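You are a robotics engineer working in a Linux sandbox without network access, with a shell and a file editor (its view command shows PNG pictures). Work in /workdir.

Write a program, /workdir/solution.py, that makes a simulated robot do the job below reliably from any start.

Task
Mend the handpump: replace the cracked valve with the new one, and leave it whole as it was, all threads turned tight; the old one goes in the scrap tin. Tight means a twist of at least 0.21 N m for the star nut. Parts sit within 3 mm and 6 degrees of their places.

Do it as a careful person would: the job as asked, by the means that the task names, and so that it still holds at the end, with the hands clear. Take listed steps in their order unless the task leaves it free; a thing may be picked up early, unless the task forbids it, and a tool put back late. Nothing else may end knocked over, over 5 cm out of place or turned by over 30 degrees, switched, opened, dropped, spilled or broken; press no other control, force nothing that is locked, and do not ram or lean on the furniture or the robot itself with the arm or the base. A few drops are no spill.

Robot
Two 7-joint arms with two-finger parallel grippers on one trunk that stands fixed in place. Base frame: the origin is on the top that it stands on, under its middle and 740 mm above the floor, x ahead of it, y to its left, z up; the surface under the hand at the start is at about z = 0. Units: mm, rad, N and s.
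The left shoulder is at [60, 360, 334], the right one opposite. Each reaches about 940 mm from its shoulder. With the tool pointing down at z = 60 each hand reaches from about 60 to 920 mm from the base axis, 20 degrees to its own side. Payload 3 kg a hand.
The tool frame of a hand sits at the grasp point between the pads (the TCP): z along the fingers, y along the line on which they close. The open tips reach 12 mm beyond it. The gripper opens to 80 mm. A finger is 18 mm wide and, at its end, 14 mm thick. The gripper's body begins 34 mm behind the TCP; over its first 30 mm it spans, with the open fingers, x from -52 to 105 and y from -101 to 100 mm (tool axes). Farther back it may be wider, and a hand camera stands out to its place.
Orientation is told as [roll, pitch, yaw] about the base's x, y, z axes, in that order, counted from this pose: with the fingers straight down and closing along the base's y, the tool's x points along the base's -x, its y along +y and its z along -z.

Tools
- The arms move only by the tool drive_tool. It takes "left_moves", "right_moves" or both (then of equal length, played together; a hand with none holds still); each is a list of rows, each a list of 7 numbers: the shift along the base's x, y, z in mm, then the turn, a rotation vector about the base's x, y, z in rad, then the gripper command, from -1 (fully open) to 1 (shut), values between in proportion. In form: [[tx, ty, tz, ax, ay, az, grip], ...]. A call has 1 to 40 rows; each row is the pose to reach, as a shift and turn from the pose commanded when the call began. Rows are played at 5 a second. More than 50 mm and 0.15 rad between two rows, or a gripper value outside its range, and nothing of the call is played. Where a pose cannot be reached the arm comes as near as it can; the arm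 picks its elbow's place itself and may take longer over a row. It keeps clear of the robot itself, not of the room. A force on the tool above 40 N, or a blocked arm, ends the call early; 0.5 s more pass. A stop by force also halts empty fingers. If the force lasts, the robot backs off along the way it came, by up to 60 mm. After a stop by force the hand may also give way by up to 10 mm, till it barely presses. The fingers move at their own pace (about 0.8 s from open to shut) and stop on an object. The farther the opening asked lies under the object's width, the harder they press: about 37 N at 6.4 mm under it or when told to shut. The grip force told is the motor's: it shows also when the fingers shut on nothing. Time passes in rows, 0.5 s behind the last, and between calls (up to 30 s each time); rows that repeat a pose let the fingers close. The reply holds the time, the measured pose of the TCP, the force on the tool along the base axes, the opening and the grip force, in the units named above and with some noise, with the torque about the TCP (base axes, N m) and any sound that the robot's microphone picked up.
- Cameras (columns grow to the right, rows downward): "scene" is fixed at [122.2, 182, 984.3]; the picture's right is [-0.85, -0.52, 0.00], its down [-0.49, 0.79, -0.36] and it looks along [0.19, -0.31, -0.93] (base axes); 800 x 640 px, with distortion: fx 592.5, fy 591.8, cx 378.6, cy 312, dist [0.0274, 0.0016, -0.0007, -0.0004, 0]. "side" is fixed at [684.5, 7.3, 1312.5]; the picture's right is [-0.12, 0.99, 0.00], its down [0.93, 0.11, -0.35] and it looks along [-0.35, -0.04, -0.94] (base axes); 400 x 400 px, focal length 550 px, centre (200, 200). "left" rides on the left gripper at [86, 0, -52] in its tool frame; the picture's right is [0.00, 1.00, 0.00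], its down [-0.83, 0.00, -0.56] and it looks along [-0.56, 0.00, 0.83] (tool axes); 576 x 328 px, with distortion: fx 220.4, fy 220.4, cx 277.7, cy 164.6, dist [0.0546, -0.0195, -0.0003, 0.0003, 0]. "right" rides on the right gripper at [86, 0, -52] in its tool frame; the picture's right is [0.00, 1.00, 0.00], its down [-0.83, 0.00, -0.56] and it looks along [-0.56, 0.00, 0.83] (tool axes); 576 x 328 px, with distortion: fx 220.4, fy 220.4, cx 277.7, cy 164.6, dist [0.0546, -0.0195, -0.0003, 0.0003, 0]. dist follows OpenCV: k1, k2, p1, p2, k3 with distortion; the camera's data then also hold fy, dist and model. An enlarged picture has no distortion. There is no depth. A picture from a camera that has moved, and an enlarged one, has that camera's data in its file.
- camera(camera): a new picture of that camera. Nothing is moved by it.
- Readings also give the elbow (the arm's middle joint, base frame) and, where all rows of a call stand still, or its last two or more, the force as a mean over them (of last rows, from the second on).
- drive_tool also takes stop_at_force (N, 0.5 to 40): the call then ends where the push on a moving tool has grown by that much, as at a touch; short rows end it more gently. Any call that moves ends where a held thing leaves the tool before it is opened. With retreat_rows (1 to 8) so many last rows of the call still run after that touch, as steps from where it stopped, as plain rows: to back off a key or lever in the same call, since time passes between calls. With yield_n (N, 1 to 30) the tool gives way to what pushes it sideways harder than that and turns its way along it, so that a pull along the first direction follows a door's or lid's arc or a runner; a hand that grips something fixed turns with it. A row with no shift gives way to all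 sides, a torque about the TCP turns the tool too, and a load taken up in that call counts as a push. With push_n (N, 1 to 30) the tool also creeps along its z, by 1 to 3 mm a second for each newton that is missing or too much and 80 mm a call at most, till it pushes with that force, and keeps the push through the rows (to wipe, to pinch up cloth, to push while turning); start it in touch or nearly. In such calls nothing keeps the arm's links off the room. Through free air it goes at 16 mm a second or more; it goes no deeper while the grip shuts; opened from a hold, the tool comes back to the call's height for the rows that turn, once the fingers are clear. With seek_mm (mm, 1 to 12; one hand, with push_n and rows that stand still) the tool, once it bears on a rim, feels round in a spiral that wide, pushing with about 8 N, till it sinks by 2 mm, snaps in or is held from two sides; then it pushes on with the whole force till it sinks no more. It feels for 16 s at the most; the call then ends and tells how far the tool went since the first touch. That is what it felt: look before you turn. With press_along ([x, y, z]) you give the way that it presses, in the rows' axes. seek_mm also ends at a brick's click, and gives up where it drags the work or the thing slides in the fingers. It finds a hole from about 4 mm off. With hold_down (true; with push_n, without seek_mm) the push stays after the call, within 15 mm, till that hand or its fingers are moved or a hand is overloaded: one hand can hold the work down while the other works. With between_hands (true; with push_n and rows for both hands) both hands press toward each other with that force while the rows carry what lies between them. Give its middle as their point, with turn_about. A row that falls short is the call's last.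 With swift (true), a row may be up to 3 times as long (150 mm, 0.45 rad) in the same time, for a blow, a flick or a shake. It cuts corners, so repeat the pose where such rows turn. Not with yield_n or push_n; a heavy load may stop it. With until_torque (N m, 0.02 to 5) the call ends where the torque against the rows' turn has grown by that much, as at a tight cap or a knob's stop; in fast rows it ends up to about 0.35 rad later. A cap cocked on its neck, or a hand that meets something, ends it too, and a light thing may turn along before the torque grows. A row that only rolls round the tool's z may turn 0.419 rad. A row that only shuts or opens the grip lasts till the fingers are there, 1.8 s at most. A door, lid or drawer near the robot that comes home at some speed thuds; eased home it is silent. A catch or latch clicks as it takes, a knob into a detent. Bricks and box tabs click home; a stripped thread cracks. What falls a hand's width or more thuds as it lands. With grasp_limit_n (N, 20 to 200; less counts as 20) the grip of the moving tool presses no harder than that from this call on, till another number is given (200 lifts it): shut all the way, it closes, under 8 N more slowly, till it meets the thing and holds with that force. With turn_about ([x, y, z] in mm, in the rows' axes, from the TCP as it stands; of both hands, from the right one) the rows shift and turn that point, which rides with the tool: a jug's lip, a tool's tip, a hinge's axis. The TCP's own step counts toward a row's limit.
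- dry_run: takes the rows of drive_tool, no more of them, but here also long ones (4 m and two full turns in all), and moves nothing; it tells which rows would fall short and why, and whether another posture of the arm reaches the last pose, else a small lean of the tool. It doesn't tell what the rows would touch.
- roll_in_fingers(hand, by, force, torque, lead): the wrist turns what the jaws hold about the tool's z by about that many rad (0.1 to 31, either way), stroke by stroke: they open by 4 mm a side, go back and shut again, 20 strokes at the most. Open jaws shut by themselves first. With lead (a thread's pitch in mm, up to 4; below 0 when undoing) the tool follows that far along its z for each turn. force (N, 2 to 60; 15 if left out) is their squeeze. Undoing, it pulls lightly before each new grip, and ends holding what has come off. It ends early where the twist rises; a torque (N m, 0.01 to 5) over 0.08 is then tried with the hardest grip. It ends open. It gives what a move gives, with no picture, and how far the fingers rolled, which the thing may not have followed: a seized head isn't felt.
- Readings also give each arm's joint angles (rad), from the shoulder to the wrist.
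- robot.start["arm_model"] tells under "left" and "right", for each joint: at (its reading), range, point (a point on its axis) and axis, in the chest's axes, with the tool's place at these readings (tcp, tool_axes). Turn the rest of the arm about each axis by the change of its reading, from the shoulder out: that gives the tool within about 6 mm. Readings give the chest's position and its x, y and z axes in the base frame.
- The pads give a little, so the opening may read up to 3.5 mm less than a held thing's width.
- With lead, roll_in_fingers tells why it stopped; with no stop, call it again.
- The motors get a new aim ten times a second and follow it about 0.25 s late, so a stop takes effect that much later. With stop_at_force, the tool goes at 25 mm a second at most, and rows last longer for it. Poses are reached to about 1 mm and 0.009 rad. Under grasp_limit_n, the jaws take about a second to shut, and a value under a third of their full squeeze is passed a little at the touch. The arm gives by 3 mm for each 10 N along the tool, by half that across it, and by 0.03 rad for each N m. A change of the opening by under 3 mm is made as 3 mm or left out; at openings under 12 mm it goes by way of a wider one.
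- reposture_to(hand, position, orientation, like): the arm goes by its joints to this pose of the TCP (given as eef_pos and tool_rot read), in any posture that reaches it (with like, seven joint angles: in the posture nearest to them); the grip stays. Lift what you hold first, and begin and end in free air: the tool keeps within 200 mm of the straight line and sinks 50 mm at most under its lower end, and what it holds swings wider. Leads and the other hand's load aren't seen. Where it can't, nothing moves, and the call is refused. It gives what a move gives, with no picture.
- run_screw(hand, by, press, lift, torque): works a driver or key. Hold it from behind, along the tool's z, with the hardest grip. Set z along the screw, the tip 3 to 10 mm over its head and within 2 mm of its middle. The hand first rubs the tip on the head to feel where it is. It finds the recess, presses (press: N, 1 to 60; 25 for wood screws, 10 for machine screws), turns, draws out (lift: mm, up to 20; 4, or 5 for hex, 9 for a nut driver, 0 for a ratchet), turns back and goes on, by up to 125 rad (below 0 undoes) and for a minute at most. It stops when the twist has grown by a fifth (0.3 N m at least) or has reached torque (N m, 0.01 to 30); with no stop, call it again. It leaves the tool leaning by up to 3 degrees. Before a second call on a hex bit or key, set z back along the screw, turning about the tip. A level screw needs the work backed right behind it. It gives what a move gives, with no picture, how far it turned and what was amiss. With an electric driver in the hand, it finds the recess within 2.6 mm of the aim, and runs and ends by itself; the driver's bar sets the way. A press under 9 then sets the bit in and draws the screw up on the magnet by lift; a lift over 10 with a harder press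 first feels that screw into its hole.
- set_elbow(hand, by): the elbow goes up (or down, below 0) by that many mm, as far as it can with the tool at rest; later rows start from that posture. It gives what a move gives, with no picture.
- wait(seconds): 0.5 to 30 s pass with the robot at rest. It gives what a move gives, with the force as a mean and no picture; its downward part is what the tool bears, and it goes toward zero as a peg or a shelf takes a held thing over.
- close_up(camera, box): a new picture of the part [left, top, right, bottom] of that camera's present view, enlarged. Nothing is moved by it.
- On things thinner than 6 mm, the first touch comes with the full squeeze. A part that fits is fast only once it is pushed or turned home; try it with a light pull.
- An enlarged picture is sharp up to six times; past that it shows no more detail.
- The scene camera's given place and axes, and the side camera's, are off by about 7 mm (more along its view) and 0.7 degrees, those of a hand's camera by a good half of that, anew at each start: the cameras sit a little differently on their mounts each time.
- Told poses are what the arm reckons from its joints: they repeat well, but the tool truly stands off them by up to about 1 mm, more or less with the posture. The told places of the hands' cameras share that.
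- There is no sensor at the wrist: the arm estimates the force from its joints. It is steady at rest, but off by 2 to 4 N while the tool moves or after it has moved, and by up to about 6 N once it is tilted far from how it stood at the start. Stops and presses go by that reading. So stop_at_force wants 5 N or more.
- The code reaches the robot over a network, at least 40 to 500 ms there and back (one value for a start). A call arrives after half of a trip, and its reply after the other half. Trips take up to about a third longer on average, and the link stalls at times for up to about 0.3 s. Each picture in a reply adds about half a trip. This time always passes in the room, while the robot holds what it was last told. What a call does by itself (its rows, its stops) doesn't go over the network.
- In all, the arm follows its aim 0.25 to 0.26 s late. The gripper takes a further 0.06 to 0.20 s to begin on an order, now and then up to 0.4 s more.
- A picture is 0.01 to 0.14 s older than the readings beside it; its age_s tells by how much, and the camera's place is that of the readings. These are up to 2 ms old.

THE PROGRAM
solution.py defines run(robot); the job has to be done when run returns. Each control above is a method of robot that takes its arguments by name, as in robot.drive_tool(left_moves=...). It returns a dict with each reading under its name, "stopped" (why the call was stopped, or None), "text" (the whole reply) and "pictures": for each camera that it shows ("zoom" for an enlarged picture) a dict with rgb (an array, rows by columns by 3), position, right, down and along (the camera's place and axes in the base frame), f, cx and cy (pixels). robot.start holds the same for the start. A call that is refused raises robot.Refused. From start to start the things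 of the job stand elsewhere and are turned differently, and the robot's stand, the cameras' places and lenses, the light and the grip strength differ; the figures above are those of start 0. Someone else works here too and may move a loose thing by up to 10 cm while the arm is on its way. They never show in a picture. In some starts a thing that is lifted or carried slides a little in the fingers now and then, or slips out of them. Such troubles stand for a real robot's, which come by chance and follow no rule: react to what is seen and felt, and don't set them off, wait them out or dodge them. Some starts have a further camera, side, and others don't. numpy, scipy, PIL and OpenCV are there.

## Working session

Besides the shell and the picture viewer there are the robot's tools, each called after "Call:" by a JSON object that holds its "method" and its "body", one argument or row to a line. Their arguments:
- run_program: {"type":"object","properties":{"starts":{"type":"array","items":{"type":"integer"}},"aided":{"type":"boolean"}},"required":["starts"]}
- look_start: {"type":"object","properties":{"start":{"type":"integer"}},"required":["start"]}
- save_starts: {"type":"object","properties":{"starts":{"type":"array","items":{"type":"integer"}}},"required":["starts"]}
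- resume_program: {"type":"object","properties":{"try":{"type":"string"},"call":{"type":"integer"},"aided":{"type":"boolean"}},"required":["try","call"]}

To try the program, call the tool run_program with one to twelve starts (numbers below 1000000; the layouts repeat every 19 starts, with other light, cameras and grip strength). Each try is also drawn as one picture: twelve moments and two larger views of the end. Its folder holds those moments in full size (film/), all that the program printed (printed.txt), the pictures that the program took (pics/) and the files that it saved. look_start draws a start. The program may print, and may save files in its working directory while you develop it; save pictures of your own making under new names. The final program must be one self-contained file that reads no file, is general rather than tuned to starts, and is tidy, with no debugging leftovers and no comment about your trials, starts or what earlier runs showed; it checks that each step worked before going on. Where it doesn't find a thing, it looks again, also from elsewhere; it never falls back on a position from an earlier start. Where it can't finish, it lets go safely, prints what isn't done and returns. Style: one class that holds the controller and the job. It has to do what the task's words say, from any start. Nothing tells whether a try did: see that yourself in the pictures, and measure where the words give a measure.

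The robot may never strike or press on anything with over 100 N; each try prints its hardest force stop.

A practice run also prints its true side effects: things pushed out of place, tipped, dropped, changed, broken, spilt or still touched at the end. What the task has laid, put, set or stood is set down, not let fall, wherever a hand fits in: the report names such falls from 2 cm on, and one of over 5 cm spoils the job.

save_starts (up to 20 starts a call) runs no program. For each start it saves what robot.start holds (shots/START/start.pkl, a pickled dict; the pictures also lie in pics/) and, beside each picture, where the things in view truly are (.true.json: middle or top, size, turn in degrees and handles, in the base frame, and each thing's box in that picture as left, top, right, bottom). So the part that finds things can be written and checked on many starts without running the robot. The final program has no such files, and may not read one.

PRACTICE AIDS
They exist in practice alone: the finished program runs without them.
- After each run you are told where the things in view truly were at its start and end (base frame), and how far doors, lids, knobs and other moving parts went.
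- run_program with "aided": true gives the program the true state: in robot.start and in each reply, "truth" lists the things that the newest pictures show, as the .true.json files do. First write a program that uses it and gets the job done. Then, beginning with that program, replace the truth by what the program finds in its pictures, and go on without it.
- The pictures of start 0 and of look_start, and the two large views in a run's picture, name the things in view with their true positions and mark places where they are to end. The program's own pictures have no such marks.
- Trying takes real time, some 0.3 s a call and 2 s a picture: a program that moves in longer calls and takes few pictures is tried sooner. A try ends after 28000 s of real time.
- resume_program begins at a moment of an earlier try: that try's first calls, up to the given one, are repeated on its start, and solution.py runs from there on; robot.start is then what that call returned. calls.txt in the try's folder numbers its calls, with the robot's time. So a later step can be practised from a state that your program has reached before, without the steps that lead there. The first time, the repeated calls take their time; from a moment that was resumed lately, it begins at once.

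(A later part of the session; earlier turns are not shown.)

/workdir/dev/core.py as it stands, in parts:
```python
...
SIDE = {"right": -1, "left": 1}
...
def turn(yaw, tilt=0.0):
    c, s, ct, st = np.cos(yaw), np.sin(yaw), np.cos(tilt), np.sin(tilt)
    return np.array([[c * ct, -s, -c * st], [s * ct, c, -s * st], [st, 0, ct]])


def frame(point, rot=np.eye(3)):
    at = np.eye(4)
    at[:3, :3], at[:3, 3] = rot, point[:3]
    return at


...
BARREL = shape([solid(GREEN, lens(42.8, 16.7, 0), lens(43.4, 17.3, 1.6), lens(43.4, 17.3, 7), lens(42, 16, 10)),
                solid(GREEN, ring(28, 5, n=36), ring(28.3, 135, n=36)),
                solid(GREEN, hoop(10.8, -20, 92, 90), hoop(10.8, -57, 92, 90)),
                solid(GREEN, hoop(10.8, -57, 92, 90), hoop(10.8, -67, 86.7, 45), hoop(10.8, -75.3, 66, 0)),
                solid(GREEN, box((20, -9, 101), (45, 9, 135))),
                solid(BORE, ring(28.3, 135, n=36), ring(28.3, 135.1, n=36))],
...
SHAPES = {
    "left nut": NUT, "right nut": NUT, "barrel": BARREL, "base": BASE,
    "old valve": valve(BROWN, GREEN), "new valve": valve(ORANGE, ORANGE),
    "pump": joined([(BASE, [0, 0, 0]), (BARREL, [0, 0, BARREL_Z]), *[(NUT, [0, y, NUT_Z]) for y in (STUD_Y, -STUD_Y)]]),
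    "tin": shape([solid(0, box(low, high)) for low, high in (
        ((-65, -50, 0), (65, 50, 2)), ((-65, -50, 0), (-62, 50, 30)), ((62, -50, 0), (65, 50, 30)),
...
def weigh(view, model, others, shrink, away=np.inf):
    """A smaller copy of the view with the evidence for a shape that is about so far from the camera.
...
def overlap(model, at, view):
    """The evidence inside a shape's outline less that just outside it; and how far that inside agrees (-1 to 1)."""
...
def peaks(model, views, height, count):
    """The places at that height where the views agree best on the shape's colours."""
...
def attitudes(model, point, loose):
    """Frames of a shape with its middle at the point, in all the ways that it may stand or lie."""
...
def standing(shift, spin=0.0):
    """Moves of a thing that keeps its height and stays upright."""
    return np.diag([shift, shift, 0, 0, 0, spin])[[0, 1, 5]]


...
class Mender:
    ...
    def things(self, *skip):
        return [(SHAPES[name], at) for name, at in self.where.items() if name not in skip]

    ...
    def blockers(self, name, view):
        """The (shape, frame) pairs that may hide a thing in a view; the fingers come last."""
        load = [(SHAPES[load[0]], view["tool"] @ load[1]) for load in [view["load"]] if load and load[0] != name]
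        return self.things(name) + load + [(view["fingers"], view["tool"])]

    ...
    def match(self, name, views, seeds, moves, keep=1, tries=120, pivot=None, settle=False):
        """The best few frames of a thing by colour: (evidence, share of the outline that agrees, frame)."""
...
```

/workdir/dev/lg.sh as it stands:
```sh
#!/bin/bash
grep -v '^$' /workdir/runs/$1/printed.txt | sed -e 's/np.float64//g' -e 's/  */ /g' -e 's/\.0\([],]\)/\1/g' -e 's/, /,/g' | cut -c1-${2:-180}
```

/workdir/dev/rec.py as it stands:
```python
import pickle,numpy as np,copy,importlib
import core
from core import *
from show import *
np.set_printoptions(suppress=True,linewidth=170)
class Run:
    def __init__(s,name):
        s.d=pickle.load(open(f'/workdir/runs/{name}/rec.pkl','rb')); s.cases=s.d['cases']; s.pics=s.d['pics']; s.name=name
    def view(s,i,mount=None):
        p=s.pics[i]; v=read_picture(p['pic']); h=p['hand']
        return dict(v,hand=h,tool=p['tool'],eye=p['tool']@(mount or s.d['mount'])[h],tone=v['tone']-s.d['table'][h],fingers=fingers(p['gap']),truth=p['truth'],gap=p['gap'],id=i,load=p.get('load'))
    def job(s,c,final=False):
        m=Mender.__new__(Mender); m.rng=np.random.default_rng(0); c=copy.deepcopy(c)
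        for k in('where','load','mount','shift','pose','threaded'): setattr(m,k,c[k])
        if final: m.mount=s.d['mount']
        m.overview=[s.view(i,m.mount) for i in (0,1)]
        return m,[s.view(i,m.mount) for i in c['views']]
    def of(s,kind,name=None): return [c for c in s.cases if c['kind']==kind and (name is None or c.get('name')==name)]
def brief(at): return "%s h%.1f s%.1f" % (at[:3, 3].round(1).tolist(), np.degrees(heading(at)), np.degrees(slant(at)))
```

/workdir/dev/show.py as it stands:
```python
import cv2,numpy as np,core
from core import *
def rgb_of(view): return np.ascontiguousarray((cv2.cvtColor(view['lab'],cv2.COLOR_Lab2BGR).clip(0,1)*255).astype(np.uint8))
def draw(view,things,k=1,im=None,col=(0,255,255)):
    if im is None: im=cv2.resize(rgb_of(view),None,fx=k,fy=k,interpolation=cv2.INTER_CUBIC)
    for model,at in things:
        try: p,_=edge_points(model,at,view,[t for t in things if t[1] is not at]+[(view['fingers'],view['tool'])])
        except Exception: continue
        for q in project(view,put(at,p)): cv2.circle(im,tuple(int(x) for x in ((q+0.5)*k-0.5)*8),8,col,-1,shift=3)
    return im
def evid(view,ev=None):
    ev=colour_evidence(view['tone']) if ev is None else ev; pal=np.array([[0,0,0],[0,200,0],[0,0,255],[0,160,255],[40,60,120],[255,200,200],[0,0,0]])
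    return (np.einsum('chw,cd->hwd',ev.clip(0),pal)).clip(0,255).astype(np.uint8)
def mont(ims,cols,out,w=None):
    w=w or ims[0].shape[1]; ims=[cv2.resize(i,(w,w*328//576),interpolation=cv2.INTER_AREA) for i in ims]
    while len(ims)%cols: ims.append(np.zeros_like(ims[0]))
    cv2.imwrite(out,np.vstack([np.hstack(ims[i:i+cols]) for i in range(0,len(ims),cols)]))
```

```bash
cd /workdir/dev && python sm.py 019 | cut -c1-1100
```

```text
== 019_start1 dry 0 done 13 50 t1033 end | #12 t9 exact pump 2 [276.6, 54.1, 0.0] h-2.6 s0.0 share 0.35 err [-1.9, 5.1, -0.5] true yaw -90.0 tilt 0 ; #14 t9 exact pump 4 [274.5, 53.1, 0.0] h-3.1 s0.0 share 0.36 err [-4.0, 4.2, -0.5] true yaw -90.0 tilt 0 ; #20 t9 exact new valve 1 [702.5, -351.7, 24.7] h17.1 s49.8 share 0.17 err [419.5, -541.2, 20.5] true yaw 95.0 tilt 0 ; #22 t9 exact new valve 1 [696.6, -256.3, 29.7] h49.1 s121.8 share 0.18 err [429.8, -441.7, 13.2] true yaw 95.0 tilt 0 ; tw(11) 0.08 0.29 0.67 ; tw(16) 0.16 0.38 0.52
== 019_start2 dry 36 done 5 328 t632 end | #88 t209 right stop: stopped in row 18 (right hand): the held thing left the tool; the commanded | F [-0.9, 0.6, 1.6] | [] ; Trouble: the right nut has left the fingers. ; #102 t222 exact right nut 2 [380.0, -269.5, 14.6] h-45.9 s88.5 share 0.74 err [0.0, 1.7, -1.2] true yaw -37.0 tilt 90 ; #125 t258 confirm right nut False [389.9, -260.3, 11.7] h-47err [-6.4, 6.6, 8.0] true ; #129 t258 exact right nut 1 [392.9, -261.2, 0.0] h-170.7 s0.0 share 0.90 err [-0.1, -0.2, 0.0] true yaw 46.0 tilt 0 ; #219 t487 right stop: stopped in row 8 (right hand): the held thing left the tool; the commanded | F [-1.2, -4.0, 1.7] | [] ; Trouble: the barrel has left the fingers. ; #227 t493 exact barrel 2 [256.5, 140.0, 36.2] h-28.0 s61.2 share 0.80 err [-0.8, 1.1, -1.6] true yaw -140.0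 tilt 61 ; #249 t535 confirm barrel False [290.6, 339.7, 29.4] h0.2 s43err [14.5, -6.5, 11.6] tr ; #253 t535 exact barrel 2 [282.3, 344.4, 35.3] h8.2 s60.4 share 0.77 err [-1.0, 0.4, -1.5] true yaw -102.0 tilt 60 ; #265 slide barrel [8.9, -2.7, 8.5] sh 0.72  s74.8 ; #276 t582 confi
== 019_start3 dry 0 done 13 43 t1020 end | #17 t8 exact new valve 1 [629.5, -550.2, 34.7] h35.9 s81.3 share 0.41 err [423.2, -715.2, 25.3] true yaw 101.0 tilt 0 ; #240 high 5.3 ; #242 slide new valve [-0.0, -0.1, -5.3] sh 0.94  s0.3 ; tw(11) 0.05 -0.15 0.62 ; Trouble: the jaws did not shut on the left nut. ; #361 t802 exact left nut 1 [456.2, 224.3, 0.0] h-136.8 s0.0 share 0.88 err [1.2, 0.3, 0.0] true yaw -84.0 tilt 0 ; tw(11) 0.10 0.07 0.49
== 019_start4 dry 0 done 5 206 t484 end | #194 t449 right stop: stopped in row 8 (right hand): the held thing left the tool; the commanded | F [-1.1, 0.7, 2.0] | [] ; Trouble: the barrel has left the fingers. ; #202 t454 exact barrel 1 [486.0, -23.1, 43.2] h-24.6 s79.0 share 0.40 err [-0.6, -3.6, 12.2] true yaw -96.0 tilt 87 ; #204 t454 exact barrel 2 [496.1, -22.3, 24.7] h1.6 s49.7 share 0.40 err [-14.8, -4.2, 20.0] true yaw -96.0 tilt 87 ; Trouble: no hand can take the barrel. ; Stopped: the barrel could not be put in its place. Not done: lifting off the barrel; putting the cracked valve in the tin; seating
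== 019_start5 dry 0 done 13 54 t1192 end | #256 high 23.7 ; #260 high 23.0 ; #261 t662 left stop: | F [0.0, 13.8, 5.6] | [] ; #261 feel high 1.6 [ 0.5 -1.6] ; tw(12) 0.32 0.38 0.49 ; tw(19) 0.15 0.42 0.35
== 019_start6 dry 0 done 13 03 t1118 end | fast fast #47 t63 right stop: stopped in row 6 (right hand): the force on the tool passed its limit at 40 | F [0.4, 1.1, -0.2] | [] ; Trouble: the jaws did not shut on the new valve. ; #252 t546 exact new valve 2 [248.4, 216.9, -0.0] h-4.7 s0.0 share 0.81 err [0.4, 0.9, -0.5] true yaw 12.0 tilt 0 ; tw(12) 0.30 0.11 0.64 ; tw(12) 0.09 0.34 0.39
== 019_start7 dry 0 done 13 424 t964 end | tw(10) 0.12 0.32 0.49 ; tw(14) 0.27 0.30 0.48
== 019_start8 dry 0 done 13 437 t995 end | #249 slide new valve [-1.5, 0.8, -4.6] sh 0.73  s6.8 ; tw(11) 0.09 0.17 0.50 ; tw(10) 0.01 0.23 0.55
== 019_start12 dry 0 done 13 420 t958 end | #234 high 3.3 ; #236 slide new valve [-0.0, -0.1, -3.9] sh 0.99  s0.1 ; tw(10) 0.02 0.29 0.58 ; tw(11) -0.01 -0.02 0.54
== 019_start13 dry 0 done 13 425 t973 end | #16 t9 exact tin 2 [200.8, -227.4, 0.0] h-127.9 s0.0 share 0.49 err [-2.2, 0.6, 0.0] true yaw -128.0 tilt 0 ; tw(11) 0.31 0.08 0.63 ; tw(12) -0.07 0.39 0.43
== 019_start14 dry 0 done 13 27 t1142 end | #258 high 22.9 ; tw(12) 0.31 -0.02 0.55 ; tw(11) 0.09 0.20 0.51
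== 019_start15 dry 0 done 1 #34 t59 end | #17 t10 exact new valve 1 [126.4, -482.8, 83.5] h-53.7 s144.9 share 0.42 err [-277.4, -686.7, 63.9] true yaw 162.0 tilt 0 ; Stopped: the right hand fell short. Not done: undoing the right nut; laying the right nut aside; undoing the left nut; laying the
```

```bash
cd /workdir && dev/lg.sh 019_start15 200; dev/lg.sh 019_start1 200 | sed -n 3,22p
```

```text
#1 t1 travel right [ 380. -300. 345.] [90. 0.] via []
#4 t6 travel left [380. 300. 345.] [-90. 0.] via []
#8 t10 calibrate right [ 1.3 -2.6 2.1] [-0.04 -0.02 -0.07] shift [0. 0. 0.]
#8 t10 calibrate left [-3.5 1.2 -5.1] [-0.01 -0. -0.04] shift [0. 0. 0.]
 cpu 3.1
#10 t10 rough pump ['[374,51.3,0] h-179.8 s0.0','[373.5,58.5,0] h90.1 s0.0']
 cpu 3.8
#12 t10 exact pump 2 [378.1,51.3,0] h-178.9 s0.0 share 0.51 err [39.6,1.7,-0.5] true yaw -90.0 tilt 0
#12 t10 rough leaflet ['[561.4,9.7,0] h5.5 s0.0','[561.2,9.7,0] h5.5 s0.0']
#14 t10 rough tin ['[434.7,-263.9,0] h-128.0 s0.0','[606.7,172.5,0] h-12.0 s0.0']
#16 t10 exact tin 2 [434.2,-263.4,0] h-126.6 s0.0 share 0.69 err [1.2,0.6,0] true yaw -127.0 tilt 0
#16 t10 rough new valve ['[126.8,-481.9,83.3] h-95.4 s140.4','[401.8,200.2,3.3] h-3.7 s5.9']
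#17 t10 exact new valve 1 [126.4,-482.8,83.5] h-53.7 s144.9 share 0.42 err [-277.4,-686.7,63.9] true yaw 162.0 tilt 0
#19 t10 exact new valve 1 [403.7,197.4,-0] h-34.5 s0.0 share 0.91 err [-1.3,-0.6,-0.5] true yaw 162.0 tilt 0
Done: finding the things.
#20 t10 travel left [440. 500. 345.] [-60. 0.] via [[380,299,344]]
#23 t35 travel right [376. 125. 241.] [-111. 0.] via [[380,-299,345]]
Stopped: the right hand fell short. Not done: undoing the right nut; laying the right nut aside; undoing the left nut; laying the left nut aside; lifting off the barrel; putting the cracked valve in t
#31 t50 travel right [ 440. -500. 345.] [60. 0.] via [[375,105,367]]
#34 t59 end
#8 t9 calibrate right [ 1.9 4.2 -1. ] [-0.04 -0.05 -0.25] shift [0. 0. 0.]
#8 t9 calibrate left [-0.4 0.7 -1.4] [-0.01 0.05 0.18] shift [0. 0. 0.]
 cpu 2.9
#10 t9 rough pump ['[274.5,51.5,0] h-1.1 s0.0','[274.4,54.7,0] h-0.4 s0.0']
 cpu 4.3
#12 t9 exact pump 2 [276.6,54.1,0] h-2.6 s0.0 share 0.35 err [-1.9,5.1,-0.5] true yaw -90.0 tilt 0
#14 t9 exact pump 4 [274.5,53.1,0] h-3.1 s0.0 share 0.36 err [-4,4.2,-0.5] true yaw -90.0 tilt 0
#14 t9 rough leaflet ['[451.6,-11.8,0] h4.7 s0.0','[451.9,-10.1,0] h4.6 s0.0']
#16 t9 rough tin ['[248,-156.2,0] h175.9 s0.0','[520.3,163.6,0] h-174.6 s0.0']
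#18 t9 exact tin 2 [246.6,-154.6,0] h177.1 s0.0 share 0.73 err [-4.4,3.4,0] true yaw -3.0 tilt 0
#18 t9 rough new valve ['[691.3,-343.9,36.1] h67.2 s64.2','[698.2,-237.4,29.1] h28.5 s61.0']
#20 t9 exact new valve 1 [702.5,-351.7,24.7] h17.1 s49.8 share 0.17 err [419.5,-541.2,20.5] true yaw 95.0 tilt 0
#22 t9 exact new valve 1 [696.6,-256.3,29.7] h49.1 s121.8 share 0.18 err [429.8,-441.7,13.2] true yaw 95.0 tilt 0
#23 t9 travel right [ 330. -210. 345.] [40. 0.] via [[379,-298,345]]
#25 t28 travel left [330. 210. 345.] [-40. 0.] via [[380,299,344]]
#28 t31 rough new valve ['[275.6,195.3,20.2] h-42.3 s39.1','[275.6,195.1,20.2] h-73.3 s39.3']
 cpu 3.6
#30 t31 exact new valve 1 [274.6,189.2,-0] h5.7 s0.0 share 0.88 err [-0.4,0.2,-0.5] true yaw 95.0 tilt 0
Done: finding the things.
#31 t31 travel left [440. 500. 345.] [-60. 0.] via [[330,210,345]]
```

```bash
cd /workdir && dev/lg.sh 019_start4 200 | sed -n '/^Done: laying the left/,$p' | uniq | head -30;  dev/lg.sh 019_start2 200 | sed -n '/^Done: undoing the right/,/^Done: laying the right/p;/^Done: laying the left/,$p' | grep -v " dry:" | uniq | head -80
```

```text
Done: laying the left nut aside.
 cpu 5.6
#181 t423 travel left [440. 500. 345.] [-60. 0.] via [[392,202,112]]
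#183 t432 travel right [377. 50. 236.] [-0. 0.] via [[440,-500,345]]
#186 t437 confirm barrel True [377.6,49.7,53.5] h-0.0 s0.0 [0.69,0.72] err [-0.9,-0.2,-1] true yaw -90.0 tilt 0
#188 t438 confirm barrel True [377.1,49.8,54.2] h-0.2 s0.0 [0.71,0.65] err [-1.4,-0.1,-0.3] true yaw -90.0 tilt 0
#192 t446 load barrel [377.4,50,98] h0.2 s0.3 moved [-0.4 -0. -0.2] [0.77,0.73,0.75,0.77] err [-1.4,-0.1,-0.5] true yaw -90.0 tilt 0
#193 t446 travel right [ 510. -280. 136.] [-0. -0.] via [[377,50,210],[377,50,210],[510,-280,210]]
 #194 t449 right stop: stopped in row 8 (right hand): the held thing left the tool; the commanded | F [-1.1,0.7,2] | []
Trouble: the barrel has left the fingers.
#200 t454 rough barrel ['[484,-20.6,43.1] h71.9 s87.5','[488.9,-27,33] h-1.7 s50.5']
 cpu 7.8
#202 t454 exact barrel 1 [486,-23.1,43.2] h-24.6 s79.0 share 0.40 err [-0.6,-3.6,12.2] true yaw -96.0 tilt 87
#204 t454 exact barrel 2 [496.1,-22.3,24.7] h1.6 s49.7 share 0.40 err [-14.8,-4.2,20] true yaw -96.0 tilt 87
Trouble: no hand can take the barrel.
Stopped: the barrel could not be put in its place. Not done: lifting off the barrel; putting the cracked valve in the tin; seating the new valve; putting the barrel back; starting the right nut; tight
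 cpu 16.0
#205 t454 travel right [ 440. -500. 345.] [60. 0.] via [[423,-65,330]]
#206 t484 end
Done: laying the left nut aside.
 cpu 7.5
#206 t458 travel left [440. 500. 345.] [-60. 0.] via [[332,201,112]]
#208 t469 travel right [277. 51. 236.] [180. 0.] via [[440,-500,345]]
#211 t475 confirm barrel True [277.4,50.7,54.2] h-0.2 s0.0 [0.75,0.77] err [-2.1,0.7,-0.3] true yaw -90.0 tilt 0
#213 t476 confirm barrel True [277.5,50.7,54.4] h-0.1 s0.0 [0.76,0.75] err [-2,0.7,-0.1] true yaw -90.0 tilt 0
#217 t483 load barrel [277,50.6,98.7] h-0.3 s0.0 moved [0.3 0.1 0.3] [0.69,0.69,0.71,0.72] err [-1.5,0.7,0.2] true yaw -90.0 tilt 0
#218 t483 travel right [290. 340. 135.] [180. -0.] via [[277,50,210],[277,50,210],[290,340,210]]
 #219 t487 right stop: stopped in row 8 (right hand): the held thing left the tool; the commanded | F [-1.2,-4,1.7] | []
Trouble: the barrel has left the fingers.
#225 t493 rough barrel ['[255.3,140.2,39.3] h156.6 s64.8','[262.3,144.4,47.7] h175.6 s65.8']
 cpu 8.6
#227 t493 exact barrel 2 [256.5,140,36.2] h-28.0 s61.2 share 0.80 err [-0.8,1.1,-1.6] true yaw -140.0 tilt 61
 cpu 4.9
#229 t493 travel right [240. 166. 130.] [122. 25.] via [[282,175,330]]
#232 t511 confirm barrel True [255.7,139.8,35.7] h-29.5 s60.4 [0.86,0.8] err [-1,1.2,-1.1] true yaw -140.0 tilt 61
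#234 t513 confirm barrel True [256.2,139.7,36.3] h-29.5 s60.7 [0.88,0.71] err [-0.7,1,-0.9] true yaw -140.0 tilt 61
#238 t522 load barrel [255.6,138.4,147] h-29.7 s60.6 moved [-0.2 -0.8 0.7] [0.98,0.98,0.98,0.92] err [-0.3,-0.3,-0.1] true yaw -140.0 tilt 61
#239 t522 travel right [268. 349. 85.] [160. 42.] via [[239,165,170]]
#241 t526 load barrel [290,340.6,54] h-0.3 s43.6 moved [ 0. -0.2 -0. ] [0.96,0.24,0.98,0.38] err [0.1,-0.3,0.3] true yaw -99.0 tilt 44
 #244 t531 right stop: stopped in row 8 (right hand): touch; the | F [-0.5,1.7,-1.4] | []
#244 t531 touch_down high -0.1 [-0.5,1.7,-1.4]
#249 t535 confirm barrel False [290.6,339.7,29.4] h0.2 s43.7 [0.24,0.26] err [14.5,-6.5,11.6] true yaw -102.0 tilt 60
#251 t535 rough barrel ['[296.8,351.8,42.2] h-121.9 s79.4','[-101.8,515.3,73.4] h71.2 s66.0']
 cpu 7.9
#253 t535 exact barrel 2 [282.3,344.4,35.3] h8.2 s60.4 share 0.77 err [-1,0.4,-1.5] true yaw -102.0 tilt 60
 cpu 4.6
#254 t535 travel right [ 440. -500. 345.] [60. 0.] via [[268,348,155]]
#256 t554 travel left [254. 355. 129.] [-19. -30.] via [[441,500,345]]
#259 t559 confirm barrel True [283.5,345.8,35.7] h9.1 s61.2 [0.83,0.83] err [-1.1,1.7,-2.1] true yaw -102.0 tilt 61
#261 t560 confirm barrel True [283.9,345.8,35.5] h9.5 s61.6 [0.82,0.82] err [-0.8,1.8,-2.9] true yaw -102.0 tilt 61
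#265 t570 load barrel [292.9,342.7,154.1] h23.1 s74.8 moved [ 8.9 -2.7 8.5] [0.34,0.23,0.33,0.6,0.38,0.72] err [5.8,0.3,-2.5] true yaw -105.0 tilt 72
#266 t570 travel left [265. 348. 86.] [-18. -62.] via [[255,356,168]]
#268 t573 load barrel [289.2,341.7,55.3] h5.5 s42.6 moved [-1.9 0.5 2.1] [0.64,0.62,0.65,0.79] err [1,-0.1,-3.3] true yaw -96.0 tilt 40
 #271 t578 left stop: stopped in row 9 (left hand): touch; the c | F [2.1,-2.3,-3.8] | []
#271 t578 touch_down high -2.5 [2.1,-2.3,-3.8]
#276 t582 confirm barrel False [289.5,338.8,26.4] h4.9 s42.6 [0.28,0.37] err [15.4,-5.4,6] true yaw -100.0 tilt 55
#278 t582 rough barrel ['[281.9,342.3,32.5] h177.1 s48.6','[288.7,282.3,67.4] h-168.3 s50.6']
 cpu 6.5
#280 t582 exact barrel 1 [276.4,343.5,30.5] h176.9 s54.4 share 0.62 err [21.5,3.2,29.3] true yaw -100.0 tilt 55
#281 t582 exact barrel 1 [289.5,281.7,69.2] h-164.5 s51.5 share 0.28 err [76.5,-20,56] true yaw -100.0 tilt 55
#282 t582 travel right [ 380. -300. 345.] [90. 0.] via [[441,-500,346]]
#284 t596 travel left [380. 300. 345.] [-90. 0.] via [[266,347,152]]
#287 t599 rough barrel ['[281.6,346.6,36.6] h178.8 s59.6','[280.8,347.3,36.1] h169.6 s55.3']
 cpu 13.1
#289 t599 exact barrel 3 [279.7,343.3,34.7] h-176.4 s55.7 share 0.64 err [23.7,4.2,32.3] true yaw -100.0 tilt 56
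 cpu 5.0
#290 t599 travel left [440. 500. 345.] [-60. 0.] via [[381,301,345]]
Trouble: no hand can take the barrel.
Stopped: the barrel could not be put in its place. Not done: lifting off the barrel; putting the cracked valve in the tin; seating the new valve; putting the barrel back; starting the right nut; tight
#327 t620 travel right [ 440. -500. 345.] [60. 0.] via [[380,-300,345]]
#328 t632 end
```

```bash
cd /workdir && dev/lg.sh 019_start2 200 | sed -n '/^Done: undoing the right/,/^Done: laying the right/p;/FREE/,/^Done: laying the right/p' | uniq | head -24; cd dev; cat > t8.py <<'P'
from rec import *
ims=[]
R=Run('019_start4')
for c in R.of('exact','barrel')[-1:]:
    m,vs=R.job(c)
    for v in vs: ims.append(draw(v,[(BARREL,c['out'][0])]))
c=R.of('rough','barrel')[-1]; m,vs=R.job(c)
for v in vs: ims.append(draw(v,[(BARREL,c['out'][0])]+m.things('robot')))
R=Run('019_start2')
for c in R.of('exact','barrel')[:1]+R.of('exact','barrel')[-1:]:
    m,vs=R.job(c)
    for v in vs[:3]: ims.append(draw(v,[(BARREL,c['out'][0])]))
mont(ims,3,'/tmp/a.png',w=576)
P
python t8.py
```

```text
fast fast fast fast fast fast fast fast fast fast fast fast fast fast FREE Done: undoing the right nut.
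#87 t204 travel right [ 431. -182. 41.] [120. 25.] via [[278,-41,111],[278,-41,180],[360,-159,180],[431,-182,180]]
 #88 t209 right stop: stopped in row 18 (right hand): the held thing left the tool; the commanded | F [-0.9,0.6,1.6] | []
Trouble: the right nut has left the fingers.
#94 t216 rough right nut []
#95 t216 travel right [ 380. -300. 345.] [90. 0.] via [[431,-182,230]]
#97 t220 travel left [380. 300. 345.] [-90. 0.] via [[440,500,345]]
#100 t222 rough right nut ['[393,-256.5,14.7] h3.6 s82.0','[392.8,-276.3,55.9] h-94.0 s91.0']
 cpu 3.2
#102 t222 exact right nut 2 [380,-269.5,14.6] h-45.9 s88.5 share 0.74 err [0,1.7,-1.2] true yaw -37.0 tilt 90
 cpu 5.2
#103 t222 travel left [440. 500. 345.] [-60. 0.] via [[380,300,345]]
#105 t233 travel right [ 387. -260. 130.] [52. 0.] via [[380,-299,345]]
#108 t237 confirm right nut True [380.1,-269.7,14.8] h-40.5 s89.5 [0.95,0.9] err [-0.1,1.7,-1.1] true yaw -37.0 tilt 90
#110 t238 confirm right nut True [380.1,-269.9,15.1] h-37.2 s90.0 [0.9,0.89] err [-0.1,1.5,-0.9] true yaw -37.0 tilt 90
#114 t246 load right nut [379.8,-270.7,59.2] h-39.1 s89.9 moved [-0. 0.1 1.1] [0.87,0.87,0.88,0.87] err [-0.2,0.5,0.2] true yaw -37.0 tilt 90
#115 t246 travel right [ 386. -253. 45.] [120. 33.] via [[387,-261,64]]
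#117 t249 load right nut [389.5,-259.6,35.4] h-47.5 s56.6 moved [-0.2 0.1 0. ] [0.86,0.86,0.86,0.67] err [-0.9,0.2,0.8] true yaw 37.0 tilt 57
 #120 t254 right stop: stopped in row 6 (right hand): touch; the | F [-1.3,-0.2,1.7] | []
#120 t254 touch_down high 0.9 [-1.3,-0.2,1.7]
#125 t258 confirm right nut False [389.9,-260.3,11.7] h-47.3 s57.3 [0.21,0.37] err [-6.4,6.6,8] true yaw 46.0 tilt 0
#127 t258 rough right nut ['[391.9,-260.5,17.9] h178.5 s176.1','[400.9,-295.2,41.6] h124.0 s85.3']
#129 t258 exact right nut 1 [392.9,-261.2,0] h-170.7 s0.0 share 0.90 err [-0.1,-0.2,0] true yaw 46.0 tilt 0
Done: laying the right nut aside.
```

View /tmp/a.png

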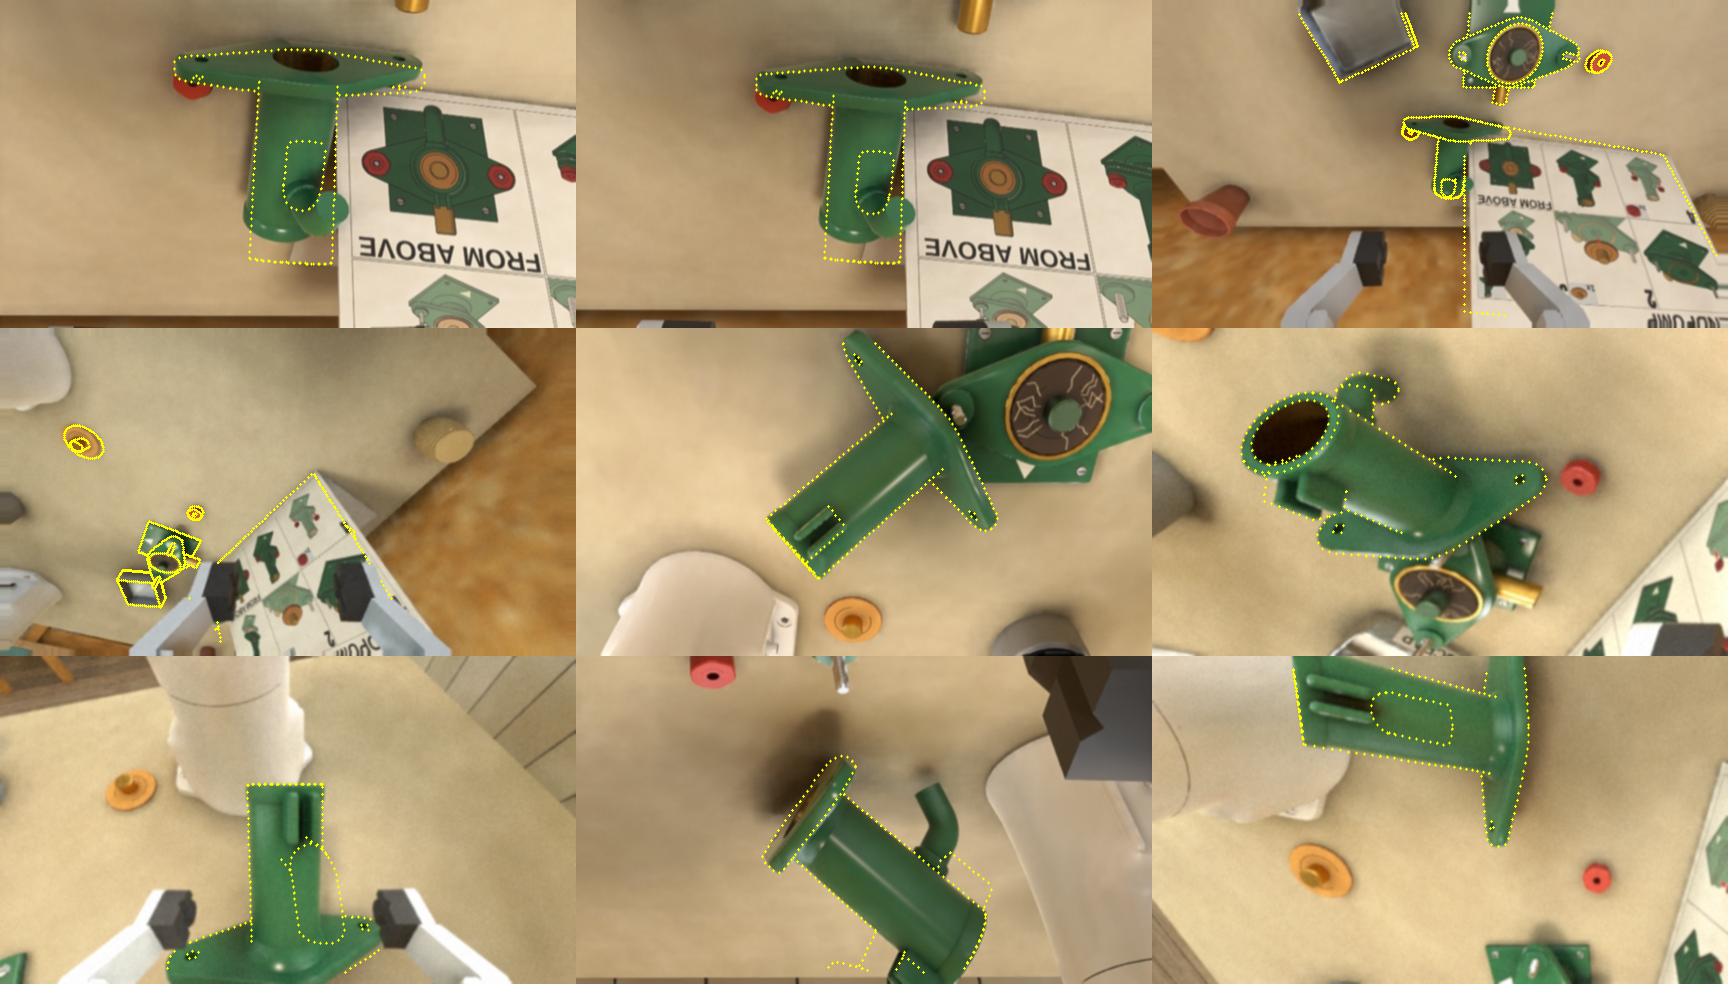

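```bash
cd /workdir/dev; cat > t8.py <<'P'
from rec import *
ims=[]
for run in ('019_start15','019_start1'):
    R=Run(run)
    c=R.of('exact','pump')[0]; m,vs=R.job(c)
    for v in vs: ims.append(draw(v,[(SHAPES['pump'],c['out'][0])]))
    ims.append(evid(vs[0]))
    print([R.d['table'][h] for h in SIDE])
R=Run('019_start1'); c=R.of('rough','new valve')[0]; m,vs=R.job(c)
ims+=[rgb_of(vs[0]),rgb_of(vs[1]),evid(vs[1])]
mont(ims,3,'/tmp/a.png',w=576)
P
python t8.py
```

```text
[array([ 0.15872264, -0.30917   ,  4.9782724 ], dtype=float32), array([ 0.13877249, -0.27872396,  5.0144253 ], dtype=float32)]
[array([ 0.10187912, -0.21071386,  4.8369226 ], dtype=float32), array([ 0.12205791, -0.22269511,  5.0144663 ], dtype=float32)]
```

View /tmp/a.png

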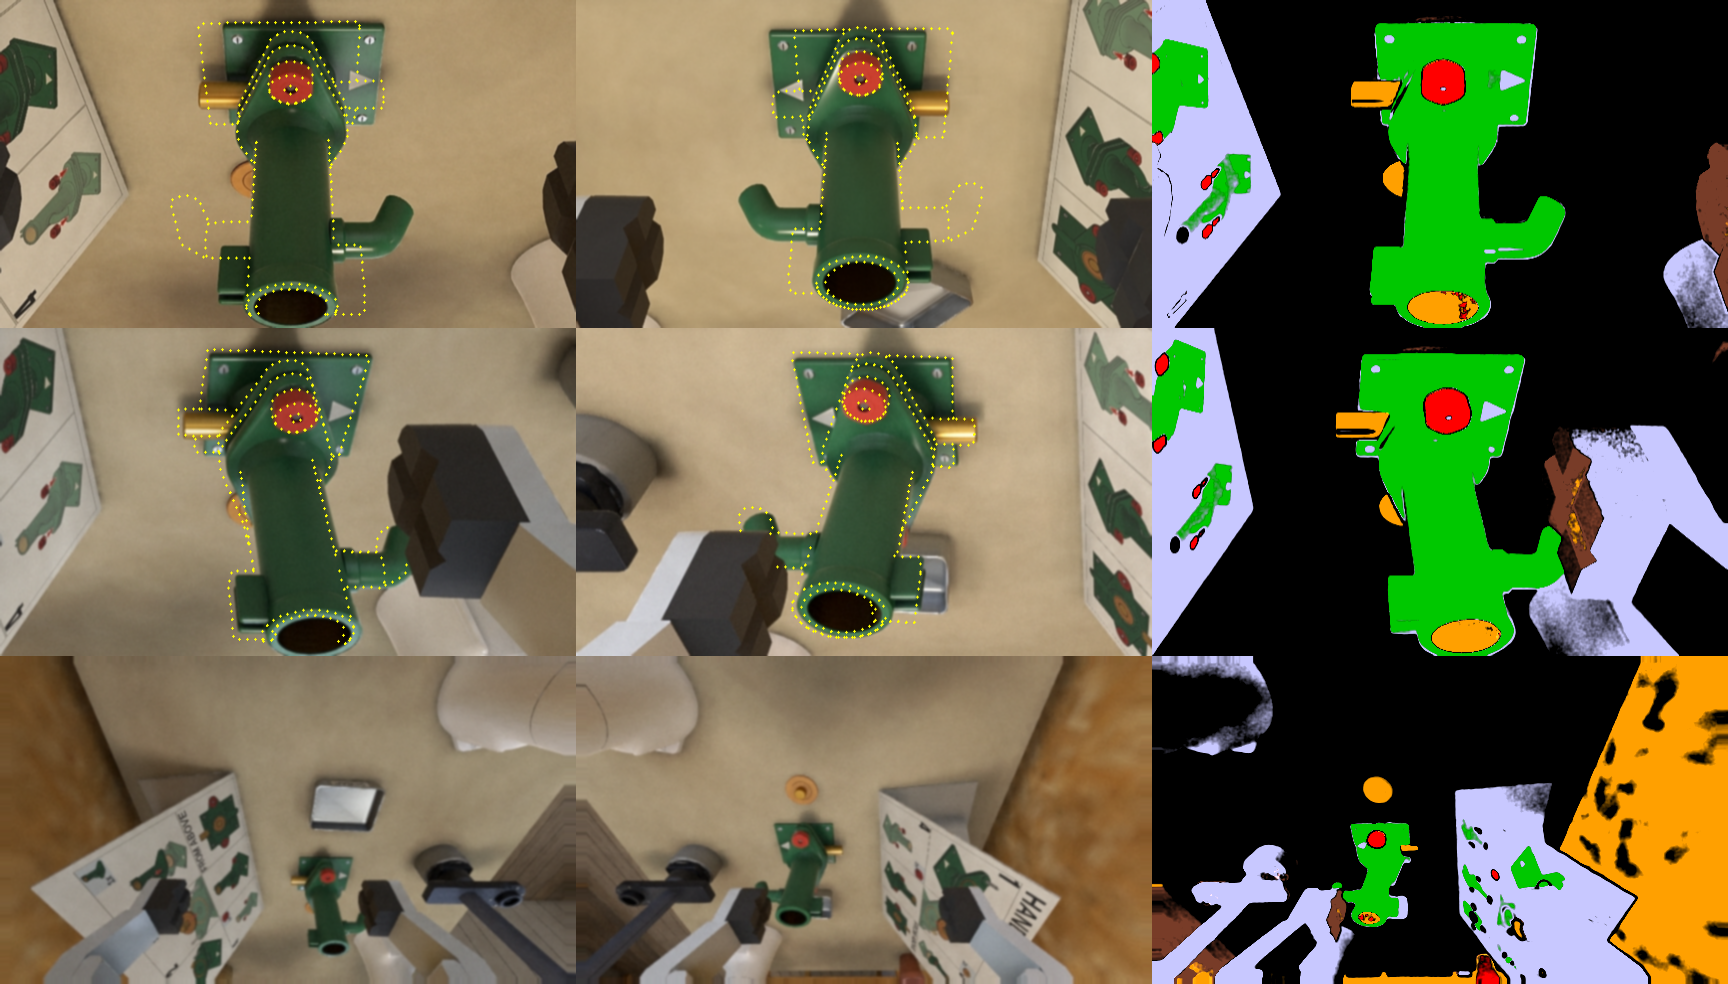

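```bash
cd /workdir/dev; cat > t8.py <<'P'
from rec import *
R=Run('019_start15')
c=R.of('rough','pump')[0]; m,vs=R.job(c); model=SHAPES['pump']
ws=[weigh(v,model,m.blockers('pump',v),1) for v in vs]
pk=peaks(model,ws,int(model['middle'][2]),4); print(pk,model['middle'])
for at in (frame([378,50,0]),frame([374,51,0],turn(np.pi)),frame([374,58,0],turn(np.pi/2))):
    print([np.round(overlap(model,at,w),2) for w in ws], m.match('pump',vs,[at],standing(5,0.05),settle=True)[0][:2])
for p in pk:
    print(p,[(round(f[0],2),brief(f[2])) for f in m.match('pump',vs,attitudes(model,p,False),standing(model['size']/4,0.2),keep=3,settle=True)])
P
python t8.py
```

```text
[array([375, -35,  94]), array([370, 135,  94]), array([ 655, -430,   94]), array([ 180, -455,   94])] [-6.05  0.   94.55]
[array([3120.6 ,    0.78]), array([3665.88,    0.78])] (np.float64(3.4157479368610146), np.float32(0.78595644))
[array([1335.13,    0.33]), array([1679.27,    0.35])] (np.float64(1.5089459360381703), np.float32(0.33689898))
[array([1208.34,    0.29]), array([1301.02,    0.28])] (np.float64(1.244394938151042), np.float32(0.30770582))
[375 -35  94] [(np.float64(1.3), '[371.8, 55.2, 0.0] h90.2 s0.0'), (np.float64(1.3), '[372.3, 55.0, 0.0] h94.3 s0.0'), (np.float64(1.29), '[372.9, 40.8, 0.0] h-84.5 s0.0')]
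[370 135  94] [(np.float64(1.53), '[373.5, 51.0, 0.0] h-177.1 s0.0'), (np.float64(1.28), '[372.9, 58.6, 0.0] h90.2 s0.0'), (np.float64(1.21), '[373.0, 45.9, 0.0] h-89.6 s0.0')]
[ 655 -430   94] [(np.float64(-0.45), '[680.9, -615.4, 0.0] h174.5 s0.0'), (np.float64(-0.66), '[714.5, -577.4, 0.0] h21.4 s0.0'), (np.float64(-0.84), '[673.2, -558.8, 0.0] h1.6 s0.0')]
[ 180 -455   94] [(np.float64(-0.01), '[-81.9, -478.7, 0.0] h130.7 s0.0'), (np.float64(-0.12), '[-14.9, -488.8, 0.0] h163.1 s0.0'), (np.float64(-0.16), '[0.0, -482.4, 0.0] h168.3 s0.0')]
```

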